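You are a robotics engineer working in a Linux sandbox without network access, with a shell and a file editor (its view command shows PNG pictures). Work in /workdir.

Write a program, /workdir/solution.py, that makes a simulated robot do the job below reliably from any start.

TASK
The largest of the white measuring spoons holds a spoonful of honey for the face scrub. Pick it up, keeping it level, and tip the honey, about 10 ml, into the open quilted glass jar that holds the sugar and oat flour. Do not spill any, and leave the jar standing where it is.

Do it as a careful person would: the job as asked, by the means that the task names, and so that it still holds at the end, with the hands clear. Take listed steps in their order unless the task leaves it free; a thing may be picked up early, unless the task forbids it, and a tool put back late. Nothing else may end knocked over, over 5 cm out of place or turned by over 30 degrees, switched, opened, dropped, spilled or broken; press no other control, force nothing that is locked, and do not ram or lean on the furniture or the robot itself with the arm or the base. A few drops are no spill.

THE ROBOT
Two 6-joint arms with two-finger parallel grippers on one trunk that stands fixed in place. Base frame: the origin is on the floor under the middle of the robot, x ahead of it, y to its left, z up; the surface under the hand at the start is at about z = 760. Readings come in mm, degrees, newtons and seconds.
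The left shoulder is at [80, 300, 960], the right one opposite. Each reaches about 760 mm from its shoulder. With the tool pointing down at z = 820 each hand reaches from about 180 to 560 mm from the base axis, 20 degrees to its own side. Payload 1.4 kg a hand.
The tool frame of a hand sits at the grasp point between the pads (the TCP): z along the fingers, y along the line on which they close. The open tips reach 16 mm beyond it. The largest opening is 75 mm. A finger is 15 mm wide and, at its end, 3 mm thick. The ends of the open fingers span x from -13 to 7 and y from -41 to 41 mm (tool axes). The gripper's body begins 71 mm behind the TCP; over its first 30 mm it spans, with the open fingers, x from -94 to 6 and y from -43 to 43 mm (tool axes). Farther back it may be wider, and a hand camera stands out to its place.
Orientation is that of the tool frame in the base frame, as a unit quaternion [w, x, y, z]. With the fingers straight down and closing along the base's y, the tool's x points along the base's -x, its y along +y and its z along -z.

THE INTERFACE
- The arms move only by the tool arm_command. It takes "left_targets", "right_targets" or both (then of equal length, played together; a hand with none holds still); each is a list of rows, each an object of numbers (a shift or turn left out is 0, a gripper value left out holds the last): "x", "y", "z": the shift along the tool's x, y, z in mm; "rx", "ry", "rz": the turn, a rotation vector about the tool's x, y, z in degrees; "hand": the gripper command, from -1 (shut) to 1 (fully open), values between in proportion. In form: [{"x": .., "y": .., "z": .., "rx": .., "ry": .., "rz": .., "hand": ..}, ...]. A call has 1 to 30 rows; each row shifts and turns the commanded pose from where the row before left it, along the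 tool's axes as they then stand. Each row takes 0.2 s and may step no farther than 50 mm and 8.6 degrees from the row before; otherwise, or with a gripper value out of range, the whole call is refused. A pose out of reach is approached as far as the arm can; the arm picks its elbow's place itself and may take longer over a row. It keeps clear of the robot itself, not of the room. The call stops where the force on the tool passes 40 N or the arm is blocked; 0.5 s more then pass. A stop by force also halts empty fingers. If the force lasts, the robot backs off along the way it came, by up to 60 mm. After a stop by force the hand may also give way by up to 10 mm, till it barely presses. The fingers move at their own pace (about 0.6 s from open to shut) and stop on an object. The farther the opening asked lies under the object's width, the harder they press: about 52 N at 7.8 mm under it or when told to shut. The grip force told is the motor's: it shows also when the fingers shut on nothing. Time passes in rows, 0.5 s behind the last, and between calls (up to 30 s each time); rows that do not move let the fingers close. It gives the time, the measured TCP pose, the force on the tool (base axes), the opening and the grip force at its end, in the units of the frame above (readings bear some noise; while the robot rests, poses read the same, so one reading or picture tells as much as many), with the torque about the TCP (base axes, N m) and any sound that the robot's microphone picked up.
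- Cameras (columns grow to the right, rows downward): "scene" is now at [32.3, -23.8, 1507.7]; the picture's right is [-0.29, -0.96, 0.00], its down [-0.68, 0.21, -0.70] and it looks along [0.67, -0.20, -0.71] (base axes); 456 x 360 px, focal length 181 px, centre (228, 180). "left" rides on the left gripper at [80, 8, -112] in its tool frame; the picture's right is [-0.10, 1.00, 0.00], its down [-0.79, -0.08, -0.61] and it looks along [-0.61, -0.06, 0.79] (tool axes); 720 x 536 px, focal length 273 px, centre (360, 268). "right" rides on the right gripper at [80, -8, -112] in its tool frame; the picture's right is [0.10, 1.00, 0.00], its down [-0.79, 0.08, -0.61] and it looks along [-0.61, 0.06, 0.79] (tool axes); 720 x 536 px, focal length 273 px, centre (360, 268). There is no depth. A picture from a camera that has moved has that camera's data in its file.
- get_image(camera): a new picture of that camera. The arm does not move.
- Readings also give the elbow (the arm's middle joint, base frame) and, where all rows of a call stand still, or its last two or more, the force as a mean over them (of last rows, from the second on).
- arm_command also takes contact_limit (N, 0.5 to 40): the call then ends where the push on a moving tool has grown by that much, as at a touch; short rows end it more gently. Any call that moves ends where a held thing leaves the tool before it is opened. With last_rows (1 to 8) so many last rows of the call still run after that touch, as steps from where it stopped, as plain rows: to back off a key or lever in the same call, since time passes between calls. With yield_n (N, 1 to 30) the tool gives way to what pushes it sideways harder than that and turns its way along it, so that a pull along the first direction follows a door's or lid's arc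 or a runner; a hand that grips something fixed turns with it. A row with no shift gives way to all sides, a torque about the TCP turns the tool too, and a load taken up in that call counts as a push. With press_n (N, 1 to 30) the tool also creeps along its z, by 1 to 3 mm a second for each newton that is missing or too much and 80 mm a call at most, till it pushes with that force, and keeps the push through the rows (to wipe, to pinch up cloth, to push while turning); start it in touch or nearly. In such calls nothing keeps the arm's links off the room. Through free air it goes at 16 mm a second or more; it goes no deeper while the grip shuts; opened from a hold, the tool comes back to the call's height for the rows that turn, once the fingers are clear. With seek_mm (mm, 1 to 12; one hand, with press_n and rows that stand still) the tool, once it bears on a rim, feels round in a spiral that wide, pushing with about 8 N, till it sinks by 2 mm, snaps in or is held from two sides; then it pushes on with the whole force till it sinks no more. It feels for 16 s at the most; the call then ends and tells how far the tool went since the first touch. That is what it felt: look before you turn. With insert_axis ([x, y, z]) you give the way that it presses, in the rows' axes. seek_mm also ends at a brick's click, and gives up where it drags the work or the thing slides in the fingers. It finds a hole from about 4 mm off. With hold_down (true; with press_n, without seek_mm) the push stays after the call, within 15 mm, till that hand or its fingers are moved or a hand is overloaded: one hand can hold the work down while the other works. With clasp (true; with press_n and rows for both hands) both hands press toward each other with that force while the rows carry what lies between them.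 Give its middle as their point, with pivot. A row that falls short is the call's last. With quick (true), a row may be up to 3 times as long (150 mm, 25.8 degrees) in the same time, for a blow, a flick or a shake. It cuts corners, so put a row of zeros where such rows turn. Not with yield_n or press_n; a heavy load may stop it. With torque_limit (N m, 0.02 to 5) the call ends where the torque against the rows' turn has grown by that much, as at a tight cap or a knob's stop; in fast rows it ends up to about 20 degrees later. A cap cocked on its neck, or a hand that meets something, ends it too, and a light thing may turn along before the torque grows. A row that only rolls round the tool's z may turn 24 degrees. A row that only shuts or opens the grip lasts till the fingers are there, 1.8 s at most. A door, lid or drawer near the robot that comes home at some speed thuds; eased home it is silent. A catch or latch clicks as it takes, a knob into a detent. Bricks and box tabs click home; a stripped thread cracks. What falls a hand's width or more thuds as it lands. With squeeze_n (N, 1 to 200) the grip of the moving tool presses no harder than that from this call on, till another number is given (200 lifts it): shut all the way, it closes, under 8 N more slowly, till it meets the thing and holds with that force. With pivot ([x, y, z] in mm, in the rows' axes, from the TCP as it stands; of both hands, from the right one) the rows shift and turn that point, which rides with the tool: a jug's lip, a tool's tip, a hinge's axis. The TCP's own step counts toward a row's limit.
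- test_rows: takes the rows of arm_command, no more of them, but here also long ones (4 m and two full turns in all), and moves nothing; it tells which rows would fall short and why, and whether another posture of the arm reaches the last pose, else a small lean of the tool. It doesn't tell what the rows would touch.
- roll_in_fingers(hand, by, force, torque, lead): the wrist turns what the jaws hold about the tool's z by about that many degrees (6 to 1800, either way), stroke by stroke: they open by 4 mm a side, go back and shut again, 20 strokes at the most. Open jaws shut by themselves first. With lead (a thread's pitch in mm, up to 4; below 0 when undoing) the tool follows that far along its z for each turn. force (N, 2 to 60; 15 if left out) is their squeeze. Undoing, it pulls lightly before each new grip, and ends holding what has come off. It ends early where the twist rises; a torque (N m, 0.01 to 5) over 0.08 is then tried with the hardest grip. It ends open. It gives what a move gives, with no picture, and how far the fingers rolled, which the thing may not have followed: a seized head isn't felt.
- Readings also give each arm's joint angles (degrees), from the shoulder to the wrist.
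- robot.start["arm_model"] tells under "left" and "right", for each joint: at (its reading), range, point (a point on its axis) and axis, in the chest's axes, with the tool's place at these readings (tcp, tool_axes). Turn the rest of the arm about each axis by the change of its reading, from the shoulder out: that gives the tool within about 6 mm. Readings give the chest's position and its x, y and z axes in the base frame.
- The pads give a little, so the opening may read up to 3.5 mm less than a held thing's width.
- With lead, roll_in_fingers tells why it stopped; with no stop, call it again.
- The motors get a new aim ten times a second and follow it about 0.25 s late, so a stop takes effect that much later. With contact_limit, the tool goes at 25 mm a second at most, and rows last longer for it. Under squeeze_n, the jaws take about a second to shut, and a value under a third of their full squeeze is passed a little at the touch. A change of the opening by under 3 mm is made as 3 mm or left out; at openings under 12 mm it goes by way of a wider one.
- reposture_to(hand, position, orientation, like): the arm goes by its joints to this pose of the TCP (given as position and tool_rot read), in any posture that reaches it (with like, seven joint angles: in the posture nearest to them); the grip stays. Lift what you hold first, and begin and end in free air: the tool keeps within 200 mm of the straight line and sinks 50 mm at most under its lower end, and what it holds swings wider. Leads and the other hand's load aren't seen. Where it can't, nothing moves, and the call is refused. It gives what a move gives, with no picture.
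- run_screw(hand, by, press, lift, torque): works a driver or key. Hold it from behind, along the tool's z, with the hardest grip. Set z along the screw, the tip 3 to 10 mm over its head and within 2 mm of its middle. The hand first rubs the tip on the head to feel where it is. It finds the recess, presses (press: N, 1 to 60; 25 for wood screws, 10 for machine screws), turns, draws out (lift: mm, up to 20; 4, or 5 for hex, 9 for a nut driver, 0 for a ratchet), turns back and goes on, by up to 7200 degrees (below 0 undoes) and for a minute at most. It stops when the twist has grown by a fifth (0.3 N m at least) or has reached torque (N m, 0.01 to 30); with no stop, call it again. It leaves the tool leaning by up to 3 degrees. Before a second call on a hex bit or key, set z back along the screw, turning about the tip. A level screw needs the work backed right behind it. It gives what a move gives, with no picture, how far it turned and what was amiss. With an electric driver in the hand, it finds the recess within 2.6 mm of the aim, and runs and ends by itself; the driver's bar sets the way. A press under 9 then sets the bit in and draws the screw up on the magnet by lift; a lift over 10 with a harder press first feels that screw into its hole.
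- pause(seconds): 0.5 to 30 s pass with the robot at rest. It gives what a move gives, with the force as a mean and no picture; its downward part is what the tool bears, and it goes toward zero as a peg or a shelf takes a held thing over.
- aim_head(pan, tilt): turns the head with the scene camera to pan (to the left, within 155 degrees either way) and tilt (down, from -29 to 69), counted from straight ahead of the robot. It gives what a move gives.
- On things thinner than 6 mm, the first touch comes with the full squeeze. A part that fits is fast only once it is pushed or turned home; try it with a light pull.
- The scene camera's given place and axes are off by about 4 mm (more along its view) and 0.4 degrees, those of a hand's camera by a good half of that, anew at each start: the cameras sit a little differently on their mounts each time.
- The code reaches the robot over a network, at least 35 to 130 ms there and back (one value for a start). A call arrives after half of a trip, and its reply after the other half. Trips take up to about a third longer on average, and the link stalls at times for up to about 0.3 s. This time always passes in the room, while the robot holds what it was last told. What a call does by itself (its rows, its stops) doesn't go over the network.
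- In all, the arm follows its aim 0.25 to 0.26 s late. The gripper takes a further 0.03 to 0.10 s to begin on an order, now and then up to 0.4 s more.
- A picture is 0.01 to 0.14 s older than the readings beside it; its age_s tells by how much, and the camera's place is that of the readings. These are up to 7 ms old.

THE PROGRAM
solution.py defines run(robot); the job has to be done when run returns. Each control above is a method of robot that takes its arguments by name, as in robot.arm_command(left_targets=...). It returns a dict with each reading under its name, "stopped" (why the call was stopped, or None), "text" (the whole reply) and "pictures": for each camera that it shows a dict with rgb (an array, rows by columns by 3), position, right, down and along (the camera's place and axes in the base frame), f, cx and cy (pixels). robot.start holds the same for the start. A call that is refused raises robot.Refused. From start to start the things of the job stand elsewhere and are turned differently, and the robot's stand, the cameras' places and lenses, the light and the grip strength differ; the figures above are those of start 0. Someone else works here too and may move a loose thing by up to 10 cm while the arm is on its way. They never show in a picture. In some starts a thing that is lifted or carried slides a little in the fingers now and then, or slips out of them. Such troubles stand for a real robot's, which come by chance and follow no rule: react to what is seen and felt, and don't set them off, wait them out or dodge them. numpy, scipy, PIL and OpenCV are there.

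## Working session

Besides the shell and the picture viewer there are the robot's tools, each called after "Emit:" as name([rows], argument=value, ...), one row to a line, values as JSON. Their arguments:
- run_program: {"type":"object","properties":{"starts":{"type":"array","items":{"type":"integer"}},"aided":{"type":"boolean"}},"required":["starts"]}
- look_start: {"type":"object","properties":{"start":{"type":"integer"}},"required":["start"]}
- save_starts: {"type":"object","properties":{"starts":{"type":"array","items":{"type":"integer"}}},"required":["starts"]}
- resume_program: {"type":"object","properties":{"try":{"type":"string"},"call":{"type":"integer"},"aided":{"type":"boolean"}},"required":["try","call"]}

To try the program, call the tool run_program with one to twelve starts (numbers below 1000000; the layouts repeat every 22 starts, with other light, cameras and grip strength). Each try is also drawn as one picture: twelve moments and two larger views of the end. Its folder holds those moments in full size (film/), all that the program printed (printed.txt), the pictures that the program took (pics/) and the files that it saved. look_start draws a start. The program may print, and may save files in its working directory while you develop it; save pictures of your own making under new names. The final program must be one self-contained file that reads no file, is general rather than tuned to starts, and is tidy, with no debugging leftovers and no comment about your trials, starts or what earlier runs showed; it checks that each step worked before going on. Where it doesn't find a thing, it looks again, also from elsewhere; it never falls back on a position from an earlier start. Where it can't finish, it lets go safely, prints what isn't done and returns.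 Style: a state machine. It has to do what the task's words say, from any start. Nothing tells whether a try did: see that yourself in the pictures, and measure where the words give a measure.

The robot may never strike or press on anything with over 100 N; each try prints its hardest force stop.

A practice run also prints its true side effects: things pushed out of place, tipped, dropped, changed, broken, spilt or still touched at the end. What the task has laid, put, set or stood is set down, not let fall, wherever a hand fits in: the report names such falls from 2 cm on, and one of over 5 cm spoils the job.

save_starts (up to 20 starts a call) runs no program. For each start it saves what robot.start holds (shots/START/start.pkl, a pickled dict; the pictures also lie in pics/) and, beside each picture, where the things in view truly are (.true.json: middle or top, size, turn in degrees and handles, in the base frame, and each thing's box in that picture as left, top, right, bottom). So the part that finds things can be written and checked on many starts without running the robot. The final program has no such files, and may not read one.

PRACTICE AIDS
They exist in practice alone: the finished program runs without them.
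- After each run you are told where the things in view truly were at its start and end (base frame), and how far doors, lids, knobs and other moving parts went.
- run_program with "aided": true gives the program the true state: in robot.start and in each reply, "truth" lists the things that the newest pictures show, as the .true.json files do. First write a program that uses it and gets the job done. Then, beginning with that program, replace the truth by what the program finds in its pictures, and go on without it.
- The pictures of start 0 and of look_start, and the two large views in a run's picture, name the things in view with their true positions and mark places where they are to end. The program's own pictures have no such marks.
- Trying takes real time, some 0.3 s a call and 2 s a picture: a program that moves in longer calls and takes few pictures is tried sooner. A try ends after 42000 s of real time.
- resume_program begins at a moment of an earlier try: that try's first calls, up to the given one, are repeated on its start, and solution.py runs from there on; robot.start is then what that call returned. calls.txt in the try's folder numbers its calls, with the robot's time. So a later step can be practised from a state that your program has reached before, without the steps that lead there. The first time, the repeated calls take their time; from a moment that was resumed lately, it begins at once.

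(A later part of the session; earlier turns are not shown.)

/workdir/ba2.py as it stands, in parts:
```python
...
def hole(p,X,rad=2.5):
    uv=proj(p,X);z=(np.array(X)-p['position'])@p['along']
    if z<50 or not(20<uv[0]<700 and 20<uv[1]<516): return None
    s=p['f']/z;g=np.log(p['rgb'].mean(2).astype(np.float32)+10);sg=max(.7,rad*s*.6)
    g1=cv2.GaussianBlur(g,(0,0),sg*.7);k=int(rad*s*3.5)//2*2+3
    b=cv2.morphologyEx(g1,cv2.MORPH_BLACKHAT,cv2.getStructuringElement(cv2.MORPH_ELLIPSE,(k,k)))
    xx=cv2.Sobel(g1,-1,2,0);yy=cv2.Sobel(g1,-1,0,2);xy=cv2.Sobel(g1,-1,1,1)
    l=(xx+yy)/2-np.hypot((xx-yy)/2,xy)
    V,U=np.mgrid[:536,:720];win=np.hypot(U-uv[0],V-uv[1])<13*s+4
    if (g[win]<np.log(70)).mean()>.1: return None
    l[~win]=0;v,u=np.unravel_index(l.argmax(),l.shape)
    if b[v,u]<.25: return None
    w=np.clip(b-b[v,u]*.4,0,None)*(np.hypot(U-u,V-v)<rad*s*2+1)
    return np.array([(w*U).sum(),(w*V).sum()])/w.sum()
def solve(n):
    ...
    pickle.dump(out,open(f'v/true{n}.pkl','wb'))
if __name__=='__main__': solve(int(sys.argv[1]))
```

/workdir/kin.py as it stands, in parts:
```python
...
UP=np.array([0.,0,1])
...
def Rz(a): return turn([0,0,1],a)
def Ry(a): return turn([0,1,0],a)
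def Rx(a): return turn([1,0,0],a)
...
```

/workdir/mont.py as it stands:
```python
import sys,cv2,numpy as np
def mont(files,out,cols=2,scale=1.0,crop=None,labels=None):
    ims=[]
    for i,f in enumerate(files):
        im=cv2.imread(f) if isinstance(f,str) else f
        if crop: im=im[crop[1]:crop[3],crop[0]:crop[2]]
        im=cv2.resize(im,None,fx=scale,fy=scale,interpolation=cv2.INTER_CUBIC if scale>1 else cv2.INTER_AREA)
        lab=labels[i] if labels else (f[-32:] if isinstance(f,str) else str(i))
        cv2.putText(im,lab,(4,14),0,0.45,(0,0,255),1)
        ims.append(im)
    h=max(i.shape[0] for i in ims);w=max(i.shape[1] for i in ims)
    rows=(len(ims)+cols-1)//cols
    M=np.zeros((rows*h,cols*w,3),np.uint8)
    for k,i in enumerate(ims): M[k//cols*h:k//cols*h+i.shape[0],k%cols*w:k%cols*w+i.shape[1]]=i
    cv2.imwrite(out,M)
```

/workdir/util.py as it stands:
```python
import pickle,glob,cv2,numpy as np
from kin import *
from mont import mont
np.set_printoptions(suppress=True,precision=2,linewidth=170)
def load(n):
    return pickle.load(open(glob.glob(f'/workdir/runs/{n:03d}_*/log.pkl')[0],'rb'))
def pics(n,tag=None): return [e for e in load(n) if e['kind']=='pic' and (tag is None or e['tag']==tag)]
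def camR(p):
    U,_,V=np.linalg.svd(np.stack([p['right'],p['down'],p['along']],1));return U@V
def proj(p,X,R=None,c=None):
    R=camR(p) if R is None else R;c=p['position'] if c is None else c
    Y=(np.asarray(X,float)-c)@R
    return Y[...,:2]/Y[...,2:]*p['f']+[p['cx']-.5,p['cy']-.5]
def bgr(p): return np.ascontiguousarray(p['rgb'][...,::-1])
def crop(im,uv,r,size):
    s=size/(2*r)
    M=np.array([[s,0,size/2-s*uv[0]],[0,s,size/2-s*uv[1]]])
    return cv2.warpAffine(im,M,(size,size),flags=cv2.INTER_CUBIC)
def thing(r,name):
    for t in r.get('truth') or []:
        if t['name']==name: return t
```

```bash
cd /workdir && python3 - <<'E'
import re
s=open('util.py').read()
s=s.replace("""glob.glob(f'/workdir/runs/{n:03d}_*/log.pkl')[0]""","""glob.glob(f'/workdir/runs/{n:03d}_*/log.pkl' if isinstance(n,int) else f'/workdir/runs/{n}/log.pkl')[0]""")
open('util.py','w').write(s)
s=open('ba2.py').read()
s=s.replace("solve(int(sys.argv[1]))","solve(sys.argv[1])").replace("win=np.hypot(U-uv[0],V-uv[1])<13*s+4","win=np.hypot(U-uv[0],V-uv[1])<14*s+8")
open('ba2.py','w').write(s)
E
for s in 1 2 4 9 13 21; do OMP_NUM_THREADS=1 python3 ba2.py 007_start$s > v/ba_$s.txt 2>&1; head -1 v/ba_$s.txt | sed 's/array//g'; sed -n '2p;5p;11p;21p;23p' v/ba_$s.txt; done; du -sh runs; df -h . | tail -1
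```

```text
med err 0.23112112464902304 anchors [(20, ([-1.1,  0.5,  1.3])), (15, ([-0.6, -1.1, -0. ])), (7, ([-1.6, -0.4,  0.1])), (4, ([-1.2,  0.2, -0.1]))]
[-0. 27. 93. 60. 90. -0.] 26 dtcp [ 2.1 -4.2 -4.8] rot(arm) [-0.  -0.7  2.3] rot(tool) [ 0.  -0.7 -2.3]
[ 19.  38.  62.  56.  78. -64.] 42 dtcp [4.8 5.8 2.8] rot(arm) [-1.7 -1.3  2. ] rot(tool) [ 1.   0.4 -2.8]
[ 28.  29.  69.  41.  97. -17.] 61 dtcp [ 3.4 -0.3  4.4] rot(arm) [-1.9 -0.7  1.3] rot(tool) [ 0.8 -0.8 -2.1]
[ 43.  32.  64.  65. 115.  90.] 65 dtcp [-1.7 -0.3  1.8] rot(arm) [-1.9 -0.2  1.8] rot(tool) [-1.2 -1.3 -2. ]
[12. 49. 60. 30. 90.  0.] 48 dtcp [ 2.9 -2.1  2.1] rot(arm) [-1.9 -0.5  1.2] rot(tool) [ 0.6 -0.5 -2.1]
med err 0.23304516060324496 anchors [(17, ([ 0.2, -0.2, -0.3])), (14, ([-1.5,  0. ,  0.1])), (3, ([-0.5, -0.3, -0. ])), (3, ([-0.1,  0.1, -0.1]))]
[-0. 27. 93. 60. 90. -0.] 23 dtcp [ 3.2 -1.5 -2.2] rot(arm) [-1.8 -0.9  2.4] rot(tool) [ 1.8 -0.9 -2.4]
[ 18.  53.  28.  84.  65. -62.] 19 dtcp [ 1.   5.6 -2. ] rot(arm) [-2.6 -0.8  1.9] rot(tool) [ 0.7  1.9 -2.6]
[  2.   7.  93.  44.  55. -27.] 43 dtcp [2.2 0.6 0.5] rot(arm) [-2.3 -1.2  0.5] rot(tool) [ 1.4  0.7 -2.1]
[ 4. 24. 95. 36. 73. 63.] 12 dtcp [-0.  -1.6 -5.1] rot(arm) [-2.7 -1.9  1.3] rot(tool) [-0.2 -2.3 -2.8]
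[17. 34. 85. 19. 90.  0.] 27 dtcp [0.7 3.7 2.1] rot(arm) [-2.6 -0.3  0.8] rot(tool) [ 1.4 -0.3 -2.3]
med err 0.22341751863934967 anchors [(19, ([1.2, 0.4, 1. ])), (9, ([ 0.2, -0.7,  0.1])), (4, ([-1. , -0.3,  0.1])), (2, ([-1. ,  0.1, -0.1]))]
[-0. 27. 93. 60. 90. -0.] 9 dtcp [-0.5  1.1  1.5] rot(arm) [-0.5  1.2  1.2] rot(tool) [ 0.4  1.2 -1.2]
[ 33.  46.  57.  47. 102. -56.] 33 dtcp [-0.3  0.8 -5. ] rot(arm) [-1.8  2.4  1.1] rot(tool) [-1.1  2.  -2.3]
[ 14.  38.  61.  47.  71. -26.] 43 dtcp [ 0.6 -0.6 -5. ] rot(arm) [-1.3  1.3  1.2] rot(tool) [-0.4  1.8 -1.2]
[ 52.  40.  58.  80. 137.  96.] 37 dtcp [-2.6 -5.6 -2.2] rot(arm) [-1.4  3.1  1.1] rot(tool) [ 1.1 -1.5 -3. ]
[24. 62. 35. 41. 90.  0.] 45 dtcp [-0.4 -1.1 -6.3] rot(arm) [-2.   1.9  0.9] rot(tool) [ 0.8  1.9 -2. ]
med err 0.26684875516549256 anchors [(15, ([ 0.7,  0.1, -1.4])), (8, ([-0.3, -0.2,  0.2])), (9, ([ 0. , -0.2, -0.2])), (6, ([ 0.1,  0.3, -0. ]))]
[-0. 27. 93. 60. 90. -0.] 26 dtcp [-1.8  1.8  2.6] rot(arm) [-1.8  0.3  0.3] rot(tool) [ 1.8  0.3 -0.3]
[ 35.  26.  59.  73.  93. -49.] 64 dtcp [-2.1 -2.2  1.3] rot(arm) [-1.8  0.5 -0.3] rot(tool) [ 0.8  1.7 -0.4]
[ 23.  14.  94.  33.  85. -18.] 85 dtcp [-4.  -0.2 -2.5] rot(arm) [-1.4  0.5 -0.9] rot(tool) [ 1.4  1.  -0.1]
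[20. 26. 88. 45. 87. 68.] 86 dtcp [-0.   5.7 -2. ] rot(arm) [-2.2  0.5 -0.4] rot(tool) [ 1.3 -1.9 -0.4]
[23. 30. 91. 17. 90.  0.] 72 dtcp [-4.   4.1 -2.8] rot(arm) [-1.4  0.7 -0.8] rot(tool) [ 1.6  0.6 -0.3]
med err 0.24582525830938418 anchors [(15, ([-0.5,  0.8,  0.4])), (9, ([-1.2, -0.5, -0. ])), (9, ([ 0.9, -0.2,  0.2])), (7, ([ 1.4,  0. , -0.2]))]
[-0. 27. 93. 60. 90. -0.] 29 dtcp [1.9 4.2 1.1] rot(arm) [ 1.   0.4 -2.5] rot(tool) [-1.   0.4  2.5]
[ 21.  27.  63.  52.  78. -26.] 40 dtcp [-3.3  3.4 -4.9] rot(arm) [ 1.7  1.8 -0.6] rot(tool) [-1.5  0.8  1.8]
[22. 35. 62. 51. 79.  2.] 97 dtcp [-2.5  2.  -3.6] rot(arm) [ 1.5  1.9 -1. ] rot(tool) [-0.7  1.5  1.9]
[12. 32. 66. 55. 86. 68.] 28 dtcp [-0.  -0.9 -2.3] rot(arm) [ 1.3  1.2 -1.2] rot(tool) [0.8 1.  1.7]
[13. 49. 59. 30. 90.  0.] 23 dtcp [-1.6  3.1 -4.1] rot(arm) [ 2.   1.4 -0.4] rot(tool) [-1.2  1.4  1.6]
med err 0.2381818030512967 anchors [(16, ([-0.2,  0. ,  1.4])), (11, ([-0.4,  0.7, -0.1])), (5, ([-1.4, -0.3,  0.2])), (5, ([-1.6,  0.1, -0. ]))]
[ 0. 27. 93. 60. 90. -0.] 6 dtcp [-4.9  0.4  0.7] rot(arm) [1.7 1.6 0.8] rot(tool) [-1.8  1.6 -0.8]
[ 33.  38.  59.  74.  93. -54.] 18 dtcp [-5.5 -4.2 -4. ] rot(arm) [1.4 2.  0.7] rot(tool) [-2.5 -0.  -0.5]
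[ 28.  -4. 128.   8.  95.   8.] 93 dtcp [-4.  -1.9 -9.2] rot(arm) [-0.1  2.6  1.6] rot(tool) [-0.8  2.6 -1.4]
[21. 14. 73. 65. 90. 70.] 13 dtcp [-4.5  2.6 -3.9] rot(arm) [0.8 2.4 1.6] rot(tool) [ 1.8  2.2 -1. ]
[ 20.  20. 106.  12.  91.   0.] 53 dtcp [-4.4 -0.9 -7.8] rot(arm) [0.1 2.6 1.8] rot(tool) [-1.2  2.6 -1.3]
496M	runs
/dev/vda        252G  2.0G   80G   3% /
```

```bash
cd /workdir && cat > errfit.py <<'E'
from util import *
def frames(q):
    out=[];p=np.array([60,-300,960.]);out.append((p,UP))
    R=Rz(q[0]);p=p+R@[20,0,0];out.append((p,R[:,1]))
    R=R@Ry(q[1]);p=p+R@[0,0,264];out.append((p,R[:,1]))
    R=R@Ry(q[2]-90);p=p+R@[245,0,60];out.append((p,R[:,1]))
    R=R@Ry(q[3]-90);p=p+R@[0,0,-74];out.append((p,-R[:,0]))
    R=R@Rx(90-q[4]);out.append((p,-R[:,2]))
    return out
def cols(v,X):
    F=frames(v['q']);tw=lambda p,a:np.r_[np.radians(np.cross(a,X-p)),a]
    J=np.array([tw(*f) for f in F])
    com=[(F[1][0]+F[2][0])/2,(F[2][0]+F[3][0])/2,(F[3][0]+F[4][0])/2,v['tcp']+v['Rt']@[-40,0,-110]];m=[1.5,1,.8,1.]
    tau=np.array([sum(m[k]*9.8e-3*np.cross(com[k]-F[j][0],-UP)@F[j][1] for k in range(4) if k>=min(j-1,3)) for j in range(6)])
    q=np.radians(v['q']-[20,30,80,50,90,0])
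    T=lambda R:np.hstack([R.T,np.zeros((3,3))])
    return dict(off=J,mount=np.vstack([T(v['Rt'])*2,[tw(v['c0'],a)*.2 for a in v['Rt'].T]]),
      gauge=np.vstack([T(np.eye(3)),[tw(np.array([550,-150,765]),a)*.3 for a in np.eye(3)]]),
      sag=J*tau[:,None]*.15,back=J*np.tanh(tau/.05)[:,None]*.3,gain=J*q[:,None],
      base=np.vstack([T(np.eye(3))*4,[tw(F[0][0],a) for a in np.eye(3)]]),
      tool=np.vstack([T(v['Rt'])*4,[tw(v['tcp'],a)*2 for a in v['Rt'].T]]),
      dir=J*v['dir'][:,None]*.3,curv=J*(q**2)[:,None]*.5)
runs=['4']+['007_start%d'%s for s in (1,2,4,9,13,21)]
D={}
for n in runs:
    V=pickle.load(open(f'v/true{n}.pkl','rb'))
    for i,v in enumerate(V): v['dir']=np.sign(v['q']-V[max(i-1,0)]['q'])
    V=[v for v in V if v['n']>20];ys=[];cs=[]
    for v in V:
        X=v['c0']+v['R0']@[0,-20,280];E=v['R']@v['R0'].T
        ys.append(np.r_[v['c']+E@(X-v['c0'])-X,np.degrees(Rot.from_matrix(E).as_rotvec())]);cs.append(cols(v,X))
    D[n]=(np.array(ys),cs)
W=np.array([1,1,1,5,5,5.])
for keys in (['off'],['off','sag'],['off','back'],['off','dir'],['off','gain'],['off','base'],['off','tool'],['off','gain','curv'],['off','tool','dir'],['off','tool','sag'],['off','tool','gain'],['off','tool','back'],['off','tool','base'],['off','tool','gain','dir','sag','back','base','curv']):
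    o=[]
    for n in runs:
        y,cs=D[n];A=np.vstack([(np.vstack([c[k] for k in keys+['mount','gauge']])*W).T for c in cs]);b=(y*W).ravel()
        x=np.linalg.solve(A.T@A+np.eye(A.shape[1])*.3,A.T@b);r=((b-A@x).reshape(-1,6)/W)
        o.append('%.1f/%.2f'%(r[:,:3].std(),r[:,3:].std()))
        if keys==['off','tool','gain']: print('   ',x[:6],x[6:9]*4,x[9:12]*2,x[12:18])
    print(keys,*o)
E
python3 errfit.py
```

```text
['off'] 0.7/0.14 0.6/0.14 0.8/0.19 1.0/0.14 0.7/0.14 0.8/0.16 0.7/0.10
['off', 'sag'] 0.6/0.13 0.6/0.13 0.8/0.17 1.0/0.14 0.6/0.13 0.7/0.14 0.7/0.09
['off', 'back'] 0.7/0.13 0.7/0.14 0.8/0.16 1.0/0.14 0.7/0.13 0.8/0.14 0.7/0.09
['off', 'dir'] 0.6/0.13 0.6/0.13 0.6/0.18 0.8/0.12 0.5/0.12 0.6/0.16 0.6/0.09
['off', 'gain'] 0.6/0.14 0.6/0.12 0.8/0.17 1.0/0.13 0.6/0.13 0.7/0.13 0.6/0.09
['off', 'base'] 0.7/0.13 0.6/0.14 0.8/0.18 1.0/0.13 0.7/0.14 0.8/0.16 0.7/0.10
['off', 'tool'] 0.7/0.14 0.6/0.14 0.8/0.19 1.0/0.14 0.7/0.14 0.8/0.16 0.7/0.10
['off', 'gain', 'curv'] 0.6/0.13 0.6/0.12 0.8/0.16 0.9/0.13 0.6/0.12 0.7/0.13 0.6/0.09
['off', 'tool', 'dir'] 0.6/0.13 0.6/0.13 0.6/0.18 0.8/0.12 0.5/0.12 0.6/0.16 0.6/0.09
['off', 'tool', 'sag'] 0.6/0.13 0.6/0.13 0.8/0.17 1.0/0.14 0.6/0.13 0.7/0.14 0.7/0.09
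    [ 0.54  0.12  0.53  0.29  1.15 -0.35] [-0.18 -1.04  0.2 ] [ 0.04 -0.1  -0.98] [-0.12  0.11 -0.11 -0.33  0.11  0.02]
    [ 0.84 -0.01  0.26 -0.62  1.41 -0.45] [-3.09 -3.04  1.23] [-0.33 -0.08 -1.84] [ 0.22  0.43  0.04 -0.21 -0.18  0.05]
    [ 0.69 -0.19  0.56 -0.46  1.67 -0.19] [-2.56 -0.19  0.46] [-0.1  -0.3  -1.26] [-0.07  0.11 -0.21 -0.39 -0.5   0.08]
    [-0.2   0.53 -0.28  1.72  0.57 -0.42] [-1.24  0.36 -0.95] [-0.16 -0.02 -0.83] [-0.02  0.47  0.43  0.05  0.05 -0.05]
    [ 0.84  0.38 -0.08  0.26  2.08  0.08] [ 3.41  1.19 -2.49] [-0.05 -0.12  0.37] [-0.18 -0.23 -0.36 -0.43 -0.02 -0.12]
    [-0.97  0.21  0.06  1.42 -1.8   0.75] [-1.81  2.47 -0.49] [ 0.05 -0.08  1.43] [-0.35  0.01 -0.35 -0.57 -0.57 -0.05]
    [-0.79  0.51 -0.52  2.23 -1.92 -0.27] [ 2.04 -0.53 -0.9 ] [ 0.08  0.31 -1.18] [-0.37  0.22  0.17  0.03 -0.3  -0.15]
['off', 'tool', 'gain'] 0.6/0.14 0.6/0.12 0.8/0.17 1.0/0.13 0.6/0.13 0.7/0.13 0.6/0.09
['off', 'tool', 'back'] 0.7/0.13 0.7/0.14 0.8/0.16 1.0/0.14 0.7/0.13 0.8/0.14 0.7/0.09
['off', 'tool', 'base'] 0.7/0.13 0.6/0.14 0.8/0.18 1.0/0.13 0.7/0.14 0.8/0.16 0.7/0.10
['off', 'tool', 'gain', 'dir', 'sag', 'back', 'base', 'curv'] 0.4/0.09 0.5/0.09 0.5/0.13 0.6/0.10 0.4/0.10 0.5/0.10 0.5/0.07
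```

```bash
mkdir -p /workdir/src && cd /workdir && cat > src/a_geometry.py <<'E'
"""Tip the honey from the large measuring spoon into the quilted jar.

The right hand does the job and finds everything with its own camera.  Lengths
are in mm, angles in degrees, and poses are 4 x 4 matrices in the base frame.
"""
import cv2
import numpy as np
from scipy import ndimage
from scipy.spatial.transform import Rotation

# --------------------------------------------------------------------------
# Poses
# --------------------------------------------------------------------------
X, Y, Z = np.eye(3)


def shift(vector):
    """The pose, or the stack of poses, that shifts by the given vectors."""
    vector = np.asarray(vector, float)
    pose = np.tile(np.eye(4), vector.shape[:-1] + (1, 1))
    pose[..., :3, 3] = vector
    return pose


def turn(axis, angle=1.0):
    """The pose, or the stack of poses, that turns about an axis."""
    vector = np.asarray(angle, float)[..., None] * axis
    pose = shift(np.zeros_like(vector))
    matrix = Rotation.from_rotvec(vector.reshape(-1, 3), degrees=True).as_matrix()
    pose[..., :3, :3] = matrix.reshape(vector.shape + (3,))
    return pose


def nudge(step):
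    """The pose for six numbers: a shift and a rotation vector."""
    return shift(step[..., :3]) @ turn(step[..., 3:])


def step_between(start, end):
    """The six numbers that lead from one pose to another, in the first one's axes."""
    change = np.linalg.inv(start) @ end
    angles = Rotation.from_matrix(change[..., :3, :3]).as_rotvec(degrees=True)
    return np.concatenate([change[..., :3, 3], angles], -1)


def apply(pose, points):
    """Points (n x 3) of a pose's frame, in the frame that the pose is given in."""
    return points @ pose[..., :3, :3].swapaxes(-1, -2) + pose[..., None, :3, 3]


def place(pose):
    return pose[..., :3, 3]


def length(vector):
    return np.linalg.norm(vector, axis=-1)


def bearing(vector):
    return np.degrees(np.arctan2(vector[..., 1], vector[..., 0]))


def spoke(angle):
    """Level unit vectors with the given bearings."""
    angle = np.radians(angle)
    return np.stack([np.cos(angle), np.sin(angle), np.zeros_like(angle)], -1)


def wrap(angle):
    return (angle + 180) % 360 - 180


def grid(*values):
    """All combinations of the given values, as flat arrays."""
    return [axis.ravel() for axis in np.meshgrid(*values, indexing="ij")]


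# --------------------------------------------------------------------------
# The things of the job
# --------------------------------------------------------------------------
TABLE_Z = 760.0

# The spoon's frame lies in the middle of its rim, x pointing away from the handle.
BOWL_RADIUS = 23.2
BOWL_INSIDE = 21.5
HOLE_X = -102.5
HANDLE_END = -111.0
HANDLE_THICKNESS = 2.5
REST_HEIGHT = 15.3      # of the rim's middle, with the handle's end on the table
REST_PITCH = 6.6

JAR_RADIUS = 33.0
JAR_HEIGHT = 101.0
JAR_NECK = 83.0         # height of the dark ring under the thread
JAR_SUGAR = 50.0        # height of the heap of brown sugar


def resting(x, y, yaw):
    """The pose of the spoon where it lies on the table."""
    spot = np.stack(np.broadcast_arrays(x, y, TABLE_Z + REST_HEIGHT), -1)
    return shift(spot) @ turn(Z, yaw) @ turn(Y, -REST_PITCH)


# --------------------------------------------------------------------------
# The arm's build
# --------------------------------------------------------------------------
BASE = np.array([60.0, -300.0, 960.0])
SHOULDER = 20.0
UPPER_ARM = 264.0
FOREARM = np.array([245.0, 0.0, 60.0])
WRIST = 74.0
TOOL = np.array([44.0, 0.0, 166.3])     # from the wrist to the TCP, tool axes
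FULL_GAP = 75.0


def forward(joints):
    """The tool's pose for the six joint angles."""
    q = np.moveaxis(joints, -1, 0)
    return (shift(BASE) @ turn(Z, q[0]) @ shift(SHOULDER * X)
            @ turn(Y, q[1]) @ shift(UPPER_ARM * Z)
            @ turn(Y, q[2] - 90) @ shift(FOREARM)
            @ turn(Y, q[3] + 90) @ shift(WRIST * Z)
            @ turn(X, q[4] - 90) @ turn(Z, q[5]) @ shift(TOOL))


def inverse(tool):
    """The joint angles for tool poses, and the slack that is left to the arm's limits."""
    across, along = tool[..., :3, 0], tool[..., :3, 2]
    wrist = place(tool @ shift(-TOOL)) - BASE
    swing = bearing(wrist)
    outward, sideways = spoke(swing), spoke(swing + 90)
    pitch = np.arctan2((along * outward).sum(-1), along[..., 2]) % (2 * np.pi)
    out = length(wrist[..., :2]) - SHOULDER - WRIST * np.sin(pitch)
    up = wrist[..., 2] - WRIST * np.cos(pitch)
    span, forearm = np.hypot(out, up), length(FOREARM)
    bend = np.arccos(np.clip((span ** 2 - UPPER_ARM ** 2 - forearm ** 2)
                             / (2 * UPPER_ARM * forearm), -1, 1))
    shoulder = np.arctan2(out, up) - np.arctan2(forearm * np.sin(bend),
                                                UPPER_ARM + forearm * np.cos(bend))
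    elbow = bend + np.arctan2(FOREARM[2], FOREARM[0])
    sway = np.arccos(np.clip((along * sideways).sum(-1), -1, 1))
    unrolled = outward * np.cos(pitch)[..., None] - Z * np.sin(pitch)[..., None]
    roll = np.arctan2((across * np.cross(along, unrolled)).sum(-1), (across * unrolled).sum(-1))
    q = [swing, *np.degrees([shoulder, elbow, pitch - shoulder - elbow, sway, roll])]
    slack = np.minimum.reduce([(UPPER_ARM + forearm - span) / 2, 165 - q[2], 86 - abs(q[3]),
                               78 - abs(q[4] - 90), 116 - abs(q[5])])
    return np.stack(q, -1), slack


def slack(tool):
    return inverse(tool)[1]


def leaning(heading, lean):
    """The fingers pointing down, then raised by `lean` toward `heading`; camera below them."""
    return turn(Z, heading) @ turn(Y, 180 - np.asarray(lean, float))


E
cat > build.sh <<'E'
cd /workdir; cat src/[a-y]_*.py > sol.py
E
sh build.sh; cat > t1.py <<'E'
from util import pickle,cv2,np,camR,mont,pics,bgr,crop
from sol import *
Ms=[];tips=[];ims=[]
for s in range(22):
    d=pickle.load(open(f'shots/{s}/start.pkl','rb'));p=d['pictures']['right'];m=d['arm_model']['right']
    C=shift(p['position']);C[:3,:3]=camR(p)
    T=shift(d['right_position']);q=d['right_tool_rot'];T[:3,:3]=Rotation.from_quat(np.roll(q,-1)).as_matrix()
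    assert abs(forward(inverse(T)[0])-T).max()<1e-6
    Ms.append(step_between(T,C))
    g=p['rgb'][...,1].astype(np.float32);o=[]
    for u,v in ((287,227),(434,241)):
        w=cv2.resize(g[v-25:v+25,u-20:u+20],None,fx=4,fy=4,interpolation=cv2.INTER_LINEAR)
        th=(np.percentile(w,5)+np.percentile(w,60))/2
        n,l=cv2.connectedComponents((w<th).astype(np.uint8));k=np.bincount(l[-1][l[-1]>0]).argmax()
        vv,uu=np.nonzero(l==k);top=vv<vv.min()+12
        o+=[u-20+(uu[top].mean()+.5)/4-.5,v-25+(vv.min())/4-.5]
    tips.append(o)
Ms=np.array(Ms);print(Ms.mean(0),Ms.std(0));tips=np.array(tips);print(tips.mean(0),tips.std(0),(tips[:,2]-tips[:,0]).std())
M=nudge(Ms.mean(0))
def back(u,v,ax,val):
    d=M[:3,:3]@[(u-359.5)/272.7,(v-267.5)/272.7,1];return M[:3,3]+d*(val-M[ax,3])/d[ax]
t=tips.mean(0);print(back(t[0],t[1],2,16),back(t[2],t[3],2,16))
k=np.abs(tips-t).sum(1).argmin();print(k,tips[k]-t)
p=pickle.load(open(f'shots/{k}/start.pkl','rb'))['pictures']['right']
F=[np.array([[4,0,16],[-5,0,16],[4,3,16],[-5,3,16],[6,0,-12],[-30,0,-12],[5,9,-12],[-20,9,-12]]),np.array([[6,0,-12],[-30,0,-12],[5,9,-12],[-20,9,-12],[7,0,-72],[-70,0,-62],[7,23,-58],[7,24,-72],[-30,24,-62]])]
def draw(p,gap):
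    im=cv2.resize((255*(bgr(p)/255)**.6).astype(np.uint8),None,fx=2,fy=2)
    for sg in (1,-1):
        for f in F:
            Yc=apply(np.linalg.inv(M),(f+[0,gap/2,0])*[1,sg,1]);uv=(Yc[:,:2]/Yc[:,2:]*272.7+[360,268])*2
            cv2.polylines(im,[cv2.convexHull(uv.round().astype(np.int32))],True,(0,0,255))
    return im[400:1072,240:1160]
mont([draw(p,75),draw(pics(6,'grip2')[0]['pic'],19.8)],'v/a.png',2,scale=.8)
E
python3 t1.py
```

```text
[  79.31   -7.87 -111.94  -30.57  -27.69   81.11] [1.11 0.98 0.14 0.08 0.07 0.06]
[281.86 221.28 431.66 238.02] [6.8  9.63 3.03 2.51] 6.78036929888791
[  7.36 -41.67  16.  ] [ 4.96 39.15 16.  ]
14 [ 0.44  2.22  0.58 -1.02]
```

View /workdir/v/a.png

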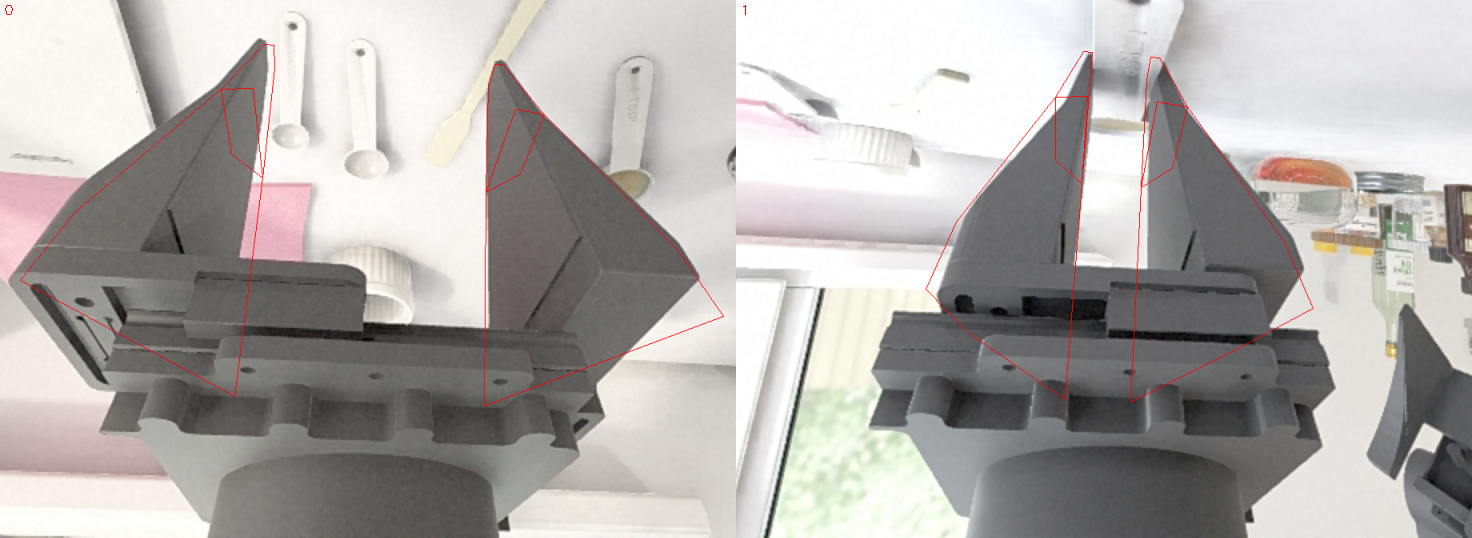

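```bash
cd /workdir && ls && cat src/a_geometry.py && cat build.sh && cat util.py && cat dev.py
```

```text
ba.py
ba2.py
build.sh
dev.py
errfit.py
exp.py
geo.py
kin.py
lay.py
mont.py
pics
pourmap.py
reach.py
runs
shots
sol.py
solution.py
src
start0
sweep.py
t1.py
util.py
v
"""Tip the honey from the large measuring spoon into the quilted jar.

The right hand does the job and finds everything with its own camera.  Lengths
are in mm, angles in degrees, and poses are 4 x 4 matrices in the base frame.
"""
import cv2
import numpy as np
from scipy import ndimage
from scipy.spatial.transform import Rotation

# --------------------------------------------------------------------------
# Poses
# --------------------------------------------------------------------------
X, Y, Z = np.eye(3)


def shift(vector):
    """The pose, or the stack of poses, that shifts by the given vectors."""
    vector = np.asarray(vector, float)
    pose = np.tile(np.eye(4), vector.shape[:-1] + (1, 1))
    pose[..., :3, 3] = vector
    return pose


def turn(axis, angle=1.0):
    """The pose, or the stack of poses, that turns about an axis."""
    vector = np.asarray(angle, float)[..., None] * axis
    pose = shift(np.zeros_like(vector))
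    matrix = Rotation.from_rotvec(vector.reshape(-1, 3), degrees=True).as_matrix()
    pose[..., :3, :3] = matrix.reshape(vector.shape + (3,))
    return pose


def nudge(step):
    """The pose for six numbers: a shift and a rotation vector."""
    return shift(step[..., :3]) @ turn(step[..., 3:])


def step_between(start, end):
    """The six numbers that lead from one pose to another, in the first one's axes."""
    change = np.linalg.inv(start) @ end
    angles = Rotation.from_matrix(change[..., :3, :3]).as_rotvec(degrees=True)
    return np.concatenate([change[..., :3, 3], angles], -1)


def apply(pose, points):
    """Points (n x 3) of a pose's frame, in the frame that the pose is given in."""
    return points @ pose[..., :3, :3].swapaxes(-1, -2) + pose[..., None, :3, 3]


def place(pose):
    return pose[..., :3, 3]


def length(vector):
    return np.linalg.norm(vector, axis=-1)


def bearing(vector):
    return np.degrees(np.arctan2(vector[..., 1], vector[..., 0]))


def spoke(angle):
    """Level unit vectors with the given bearings."""
    angle = np.radians(angle)
    return np.stack([np.cos(angle), np.sin(angle), np.zeros_like(angle)], -1)


def wrap(angle):
    return (angle + 180) % 360 - 180


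def grid(*values):
    """All combinations of the given values, as flat arrays."""
    return [axis.ravel() for axis in np.meshgrid(*values, indexing="ij")]


# --------------------------------------------------------------------------
# The things of the job
# --------------------------------------------------------------------------
TABLE_Z = 760.0

# The spoon's frame lies in the middle of its rim, x pointing away from the handle.
BOWL_RADIUS = 23.2
BOWL_INSIDE = 21.5
HOLE_X = -102.5
HANDLE_END = -111.0
HANDLE_THICKNESS = 2.5
REST_HEIGHT = 15.3      # of the rim's middle, with the handle's end on the table
REST_PITCH = 6.6

JAR_RADIUS = 33.0
JAR_HEIGHT = 101.0
JAR_NECK = 83.0         # height of the dark ring under the thread
JAR_SUGAR = 50.0        # height of the heap of brown sugar


def resting(x, y, yaw):
    """The pose of the spoon where it lies on the table."""
    spot = np.stack(np.broadcast_arrays(x, y, TABLE_Z + REST_HEIGHT), -1)
    return shift(spot) @ turn(Z, yaw) @ turn(Y, -REST_PITCH)


# --------------------------------------------------------------------------
# The arm's build
# --------------------------------------------------------------------------
BASE = np.array([60.0, -300.0, 960.0])
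SHOULDER = 20.0
UPPER_ARM = 264.0
FOREARM = np.array([245.0, 0.0, 60.0])
WRIST = 74.0
TOOL = np.array([44.0, 0.0, 166.3])     # from the wrist to the TCP, tool axes
FULL_GAP = 75.0


def forward(joints):
    """The tool's pose for the six joint angles."""
    q = np.moveaxis(joints, -1, 0)
    return (shift(BASE) @ turn(Z, q[0]) @ shift(SHOULDER * X)
            @ turn(Y, q[1]) @ shift(UPPER_ARM * Z)
            @ turn(Y, q[2] - 90) @ shift(FOREARM)
            @ turn(Y, q[3] + 90) @ shift(WRIST * Z)
            @ turn(X, q[4] - 90) @ turn(Z, q[5]) @ shift(TOOL))


def inverse(tool):
    """The joint angles for tool poses, and the slack that is left to the arm's limits."""
    across, along = tool[..., :3, 0], tool[..., :3, 2]
    wrist = place(tool @ shift(-TOOL)) - BASE
    swing = bearing(wrist)
    outward, sideways = spoke(swing), spoke(swing + 90)
    pitch = np.arctan2((along * outward).sum(-1), along[..., 2]) % (2 * np.pi)
    out = length(wrist[..., :2]) - SHOULDER - WRIST * np.sin(pitch)
    up = wrist[..., 2] - WRIST * np.cos(pitch)
    span, forearm = np.hypot(out, up), length(FOREARM)
    bend = np.arccos(np.clip((span ** 2 - UPPER_ARM ** 2 - forearm ** 2)
                             / (2 * UPPER_ARM * forearm), -1, 1))
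    shoulder = np.arctan2(out, up) - np.arctan2(forearm * np.sin(bend),
                                                UPPER_ARM + forearm * np.cos(bend))
    elbow = bend + np.arctan2(FOREARM[2], FOREARM[0])
    sway = np.arccos(np.clip((along * sideways).sum(-1), -1, 1))
    unrolled = outward * np.cos(pitch)[..., None] - Z * np.sin(pitch)[..., None]
    roll = np.arctan2((across * np.cross(along, unrolled)).sum(-1), (across * unrolled).sum(-1))
    q = [swing, *np.degrees([shoulder, elbow, pitch - shoulder - elbow, sway, roll])]
    slack = np.minimum.reduce([(UPPER_ARM + forearm - span) / 2, 165 - q[2], 86 - abs(q[3]),
                               78 - abs(q[4] - 90), 116 - abs(q[5])])
    return np.stack(q, -1), slack


def slack(tool):
    return inverse(tool)[1]


def leaning(heading, lean):
    """The fingers pointing down, then raised by `lean` toward `heading`; camera below them."""
    return turn(Z, heading) @ turn(Y, 180 - np.asarray(lean, float))


cd /workdir; cat src/[a-y]_*.py > sol.py
import pickle,glob,cv2,numpy as np
from kin import *
from mont import mont
np.set_printoptions(suppress=True,precision=2,linewidth=170)
def load(n):
    return pickle.load(open(glob.glob(f'/workdir/runs/{n:03d}_*/log.pkl' if isinstance(n,int) else f'/workdir/runs/{n}/log.pkl')[0],'rb'))
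def pics(n,tag=None): return [e for e in load(n) if e['kind']=='pic' and (tag is None or e['tag']==tag)]
def camR(p):
    U,_,V=np.linalg.svd(np.stack([p['right'],p['down'],p['along']],1));return U@V
def proj(p,X,R=None,c=None):
    R=camR(p) if R is None else R;c=p['position'] if c is None else c
    Y=(np.asarray(X,float)-c)@R
    return Y[...,:2]/Y[...,2:]*p['f']+[p['cx']-.5,p['cy']-.5]
def bgr(p): return np.ascontiguousarray(p['rgb'][...,::-1])
def crop(im,uv,r,size):
    s=size/(2*r)
    M=np.array([[s,0,size/2-s*uv[0]],[0,s,size/2-s*uv[1]]])
    return cv2.warpAffine(im,M,(size,size),flags=cv2.INTER_CUBIC)
def thing(r,name):
    for t in r.get('truth') or []:
        if t['name']==name: return t
import pickle
def okq(q,D): return (D<514)&(np.abs(q[...,3])<86)&(np.abs(q[...,4]-90)<86)&(np.abs(q[...,5])<116)
class Arm:
    def __init__(s,robot,h,log):
        s.robot,s.h,s.log=robot,h,log; s.r=robot.start
        s.p,s.R=s.pose()
    def pose(s): return np.array(s.r[s.h+'_position']),quatR(s.r[s.h+'_tool_rot'])
    def play(s,poses,hand=None,say=True,**kw):
        for k in range(0,len(poses),30):
            rows=[]
            for p,R in poses[k:k+30]:
                d=s.R.T@(p-s.p);w=np.degrees(Rot.from_matrix(s.R.T@R).as_rotvec())
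                row=dict(zip(('x','y','z','rx','ry','rz'),map(float,[*d,*w])))
                if hand is not None: row['hand']=float(hand)
                rows.append(row);s.p,s.R=np.array(p,float),R
            s.r=s.robot.arm_command(**{s.h+'_targets':rows},**kw)
            if s.r['stopped']: break
        pm,Rm=s.pose();r=s.r;h=s.h
        if say: print(h,'t',r['time_s'],'p',pm,'err',(pm-s.p).round(1),np.degrees(Rot.from_matrix(Rm@s.R.T).as_rotvec()).round(1),'q',joints(h,r).round(0),'F',r[h+'_wrist_force'],'gap',r[h+'_finger_gap'],r[h+'_gripper_force'],r['stopped'] or '')
        s.log.append(dict(kind='move',h=h,cmd=(s.p,s.R),r=r))
        return r
    def line(s,p,R=None,step=25,ang=6,**kw):
        p=np.array(p,float);R=s.R if R is None else R
        rv=Rot.from_matrix(s.R.T@R).as_rotvec()
        n=int(max(1,np.ceil(np.linalg.norm(p-s.p)/step),np.ceil(np.degrees(np.linalg.norm(rv))/ang)))
        return s.play([(s.p+(p-s.p)*t,s.R@Rot.from_rotvec(rv*t).as_matrix()) for t in np.arange(1,n+1)/n],**kw)
    def swing(s,p,R,**kw):
        q1,D=ik(s.h,np.array(p,float),R)
        if not okq(q1,D): print('unreachable',np.round(p),q1.round(0),D);return None
        q0=ik(s.h,s.p,s.R)[0];n=1
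        while True:
            P=[(s.p,s.R)]+[fk(s.h,q0+(q1-q0)*t) for t in np.arange(1,n+1)/n]
            if all(np.linalg.norm(a[0]-b[0])<35 and Rot.from_matrix(a[1].T@b[1]).magnitude()<np.radians(8) for a,b in zip(P,P[1:])): break
            n+=1
        return s.play(P[1:],**kw)
    def pic(s,tag='',cam=None):
        cam=cam or s.h
        r=s.robot.get_image(camera=cam)
        s.log.append(dict(kind='pic',tag=tag,cam=cam,pic=r['pictures'][cam],truth=r.get('truth'),r=s.r))
        return r
def thing(r,name):
    for t in r.get('truth') or []:
        if t['name']==name: return t
CAM={'right':np.array([80,-8,-112.]),'left':np.array([80,8,-112.])}
def view_pose(h,target,yaw,lean,dist,off=20,side=0):
    """tool pose whose camera sees target at dist, 'off' degrees from tool z"""
    R=Rz(yaw)@Ry(-lean)@Rx(side)@DOWN
    d=R@np.array([-np.sin(np.radians(off)),0,np.cos(np.radians(off))])
    return np.array(target)-d*dist-R@CAM[h],R
def settle(A,p,R=None,n=4,tol=1.2,**kw):
    for i in range(n):
        e=np.array(p)-A.pose()[0]
        if np.linalg.norm(e)<tol: break
        A.line(A.p+e*.8,step=10,**kw)
def margin(q,D): return np.minimum.reduce([(516-D)/2,88-np.abs(q[...,3]),88-np.abs(q[...,4]-90)-8,118-np.abs(q[...,5])])
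```

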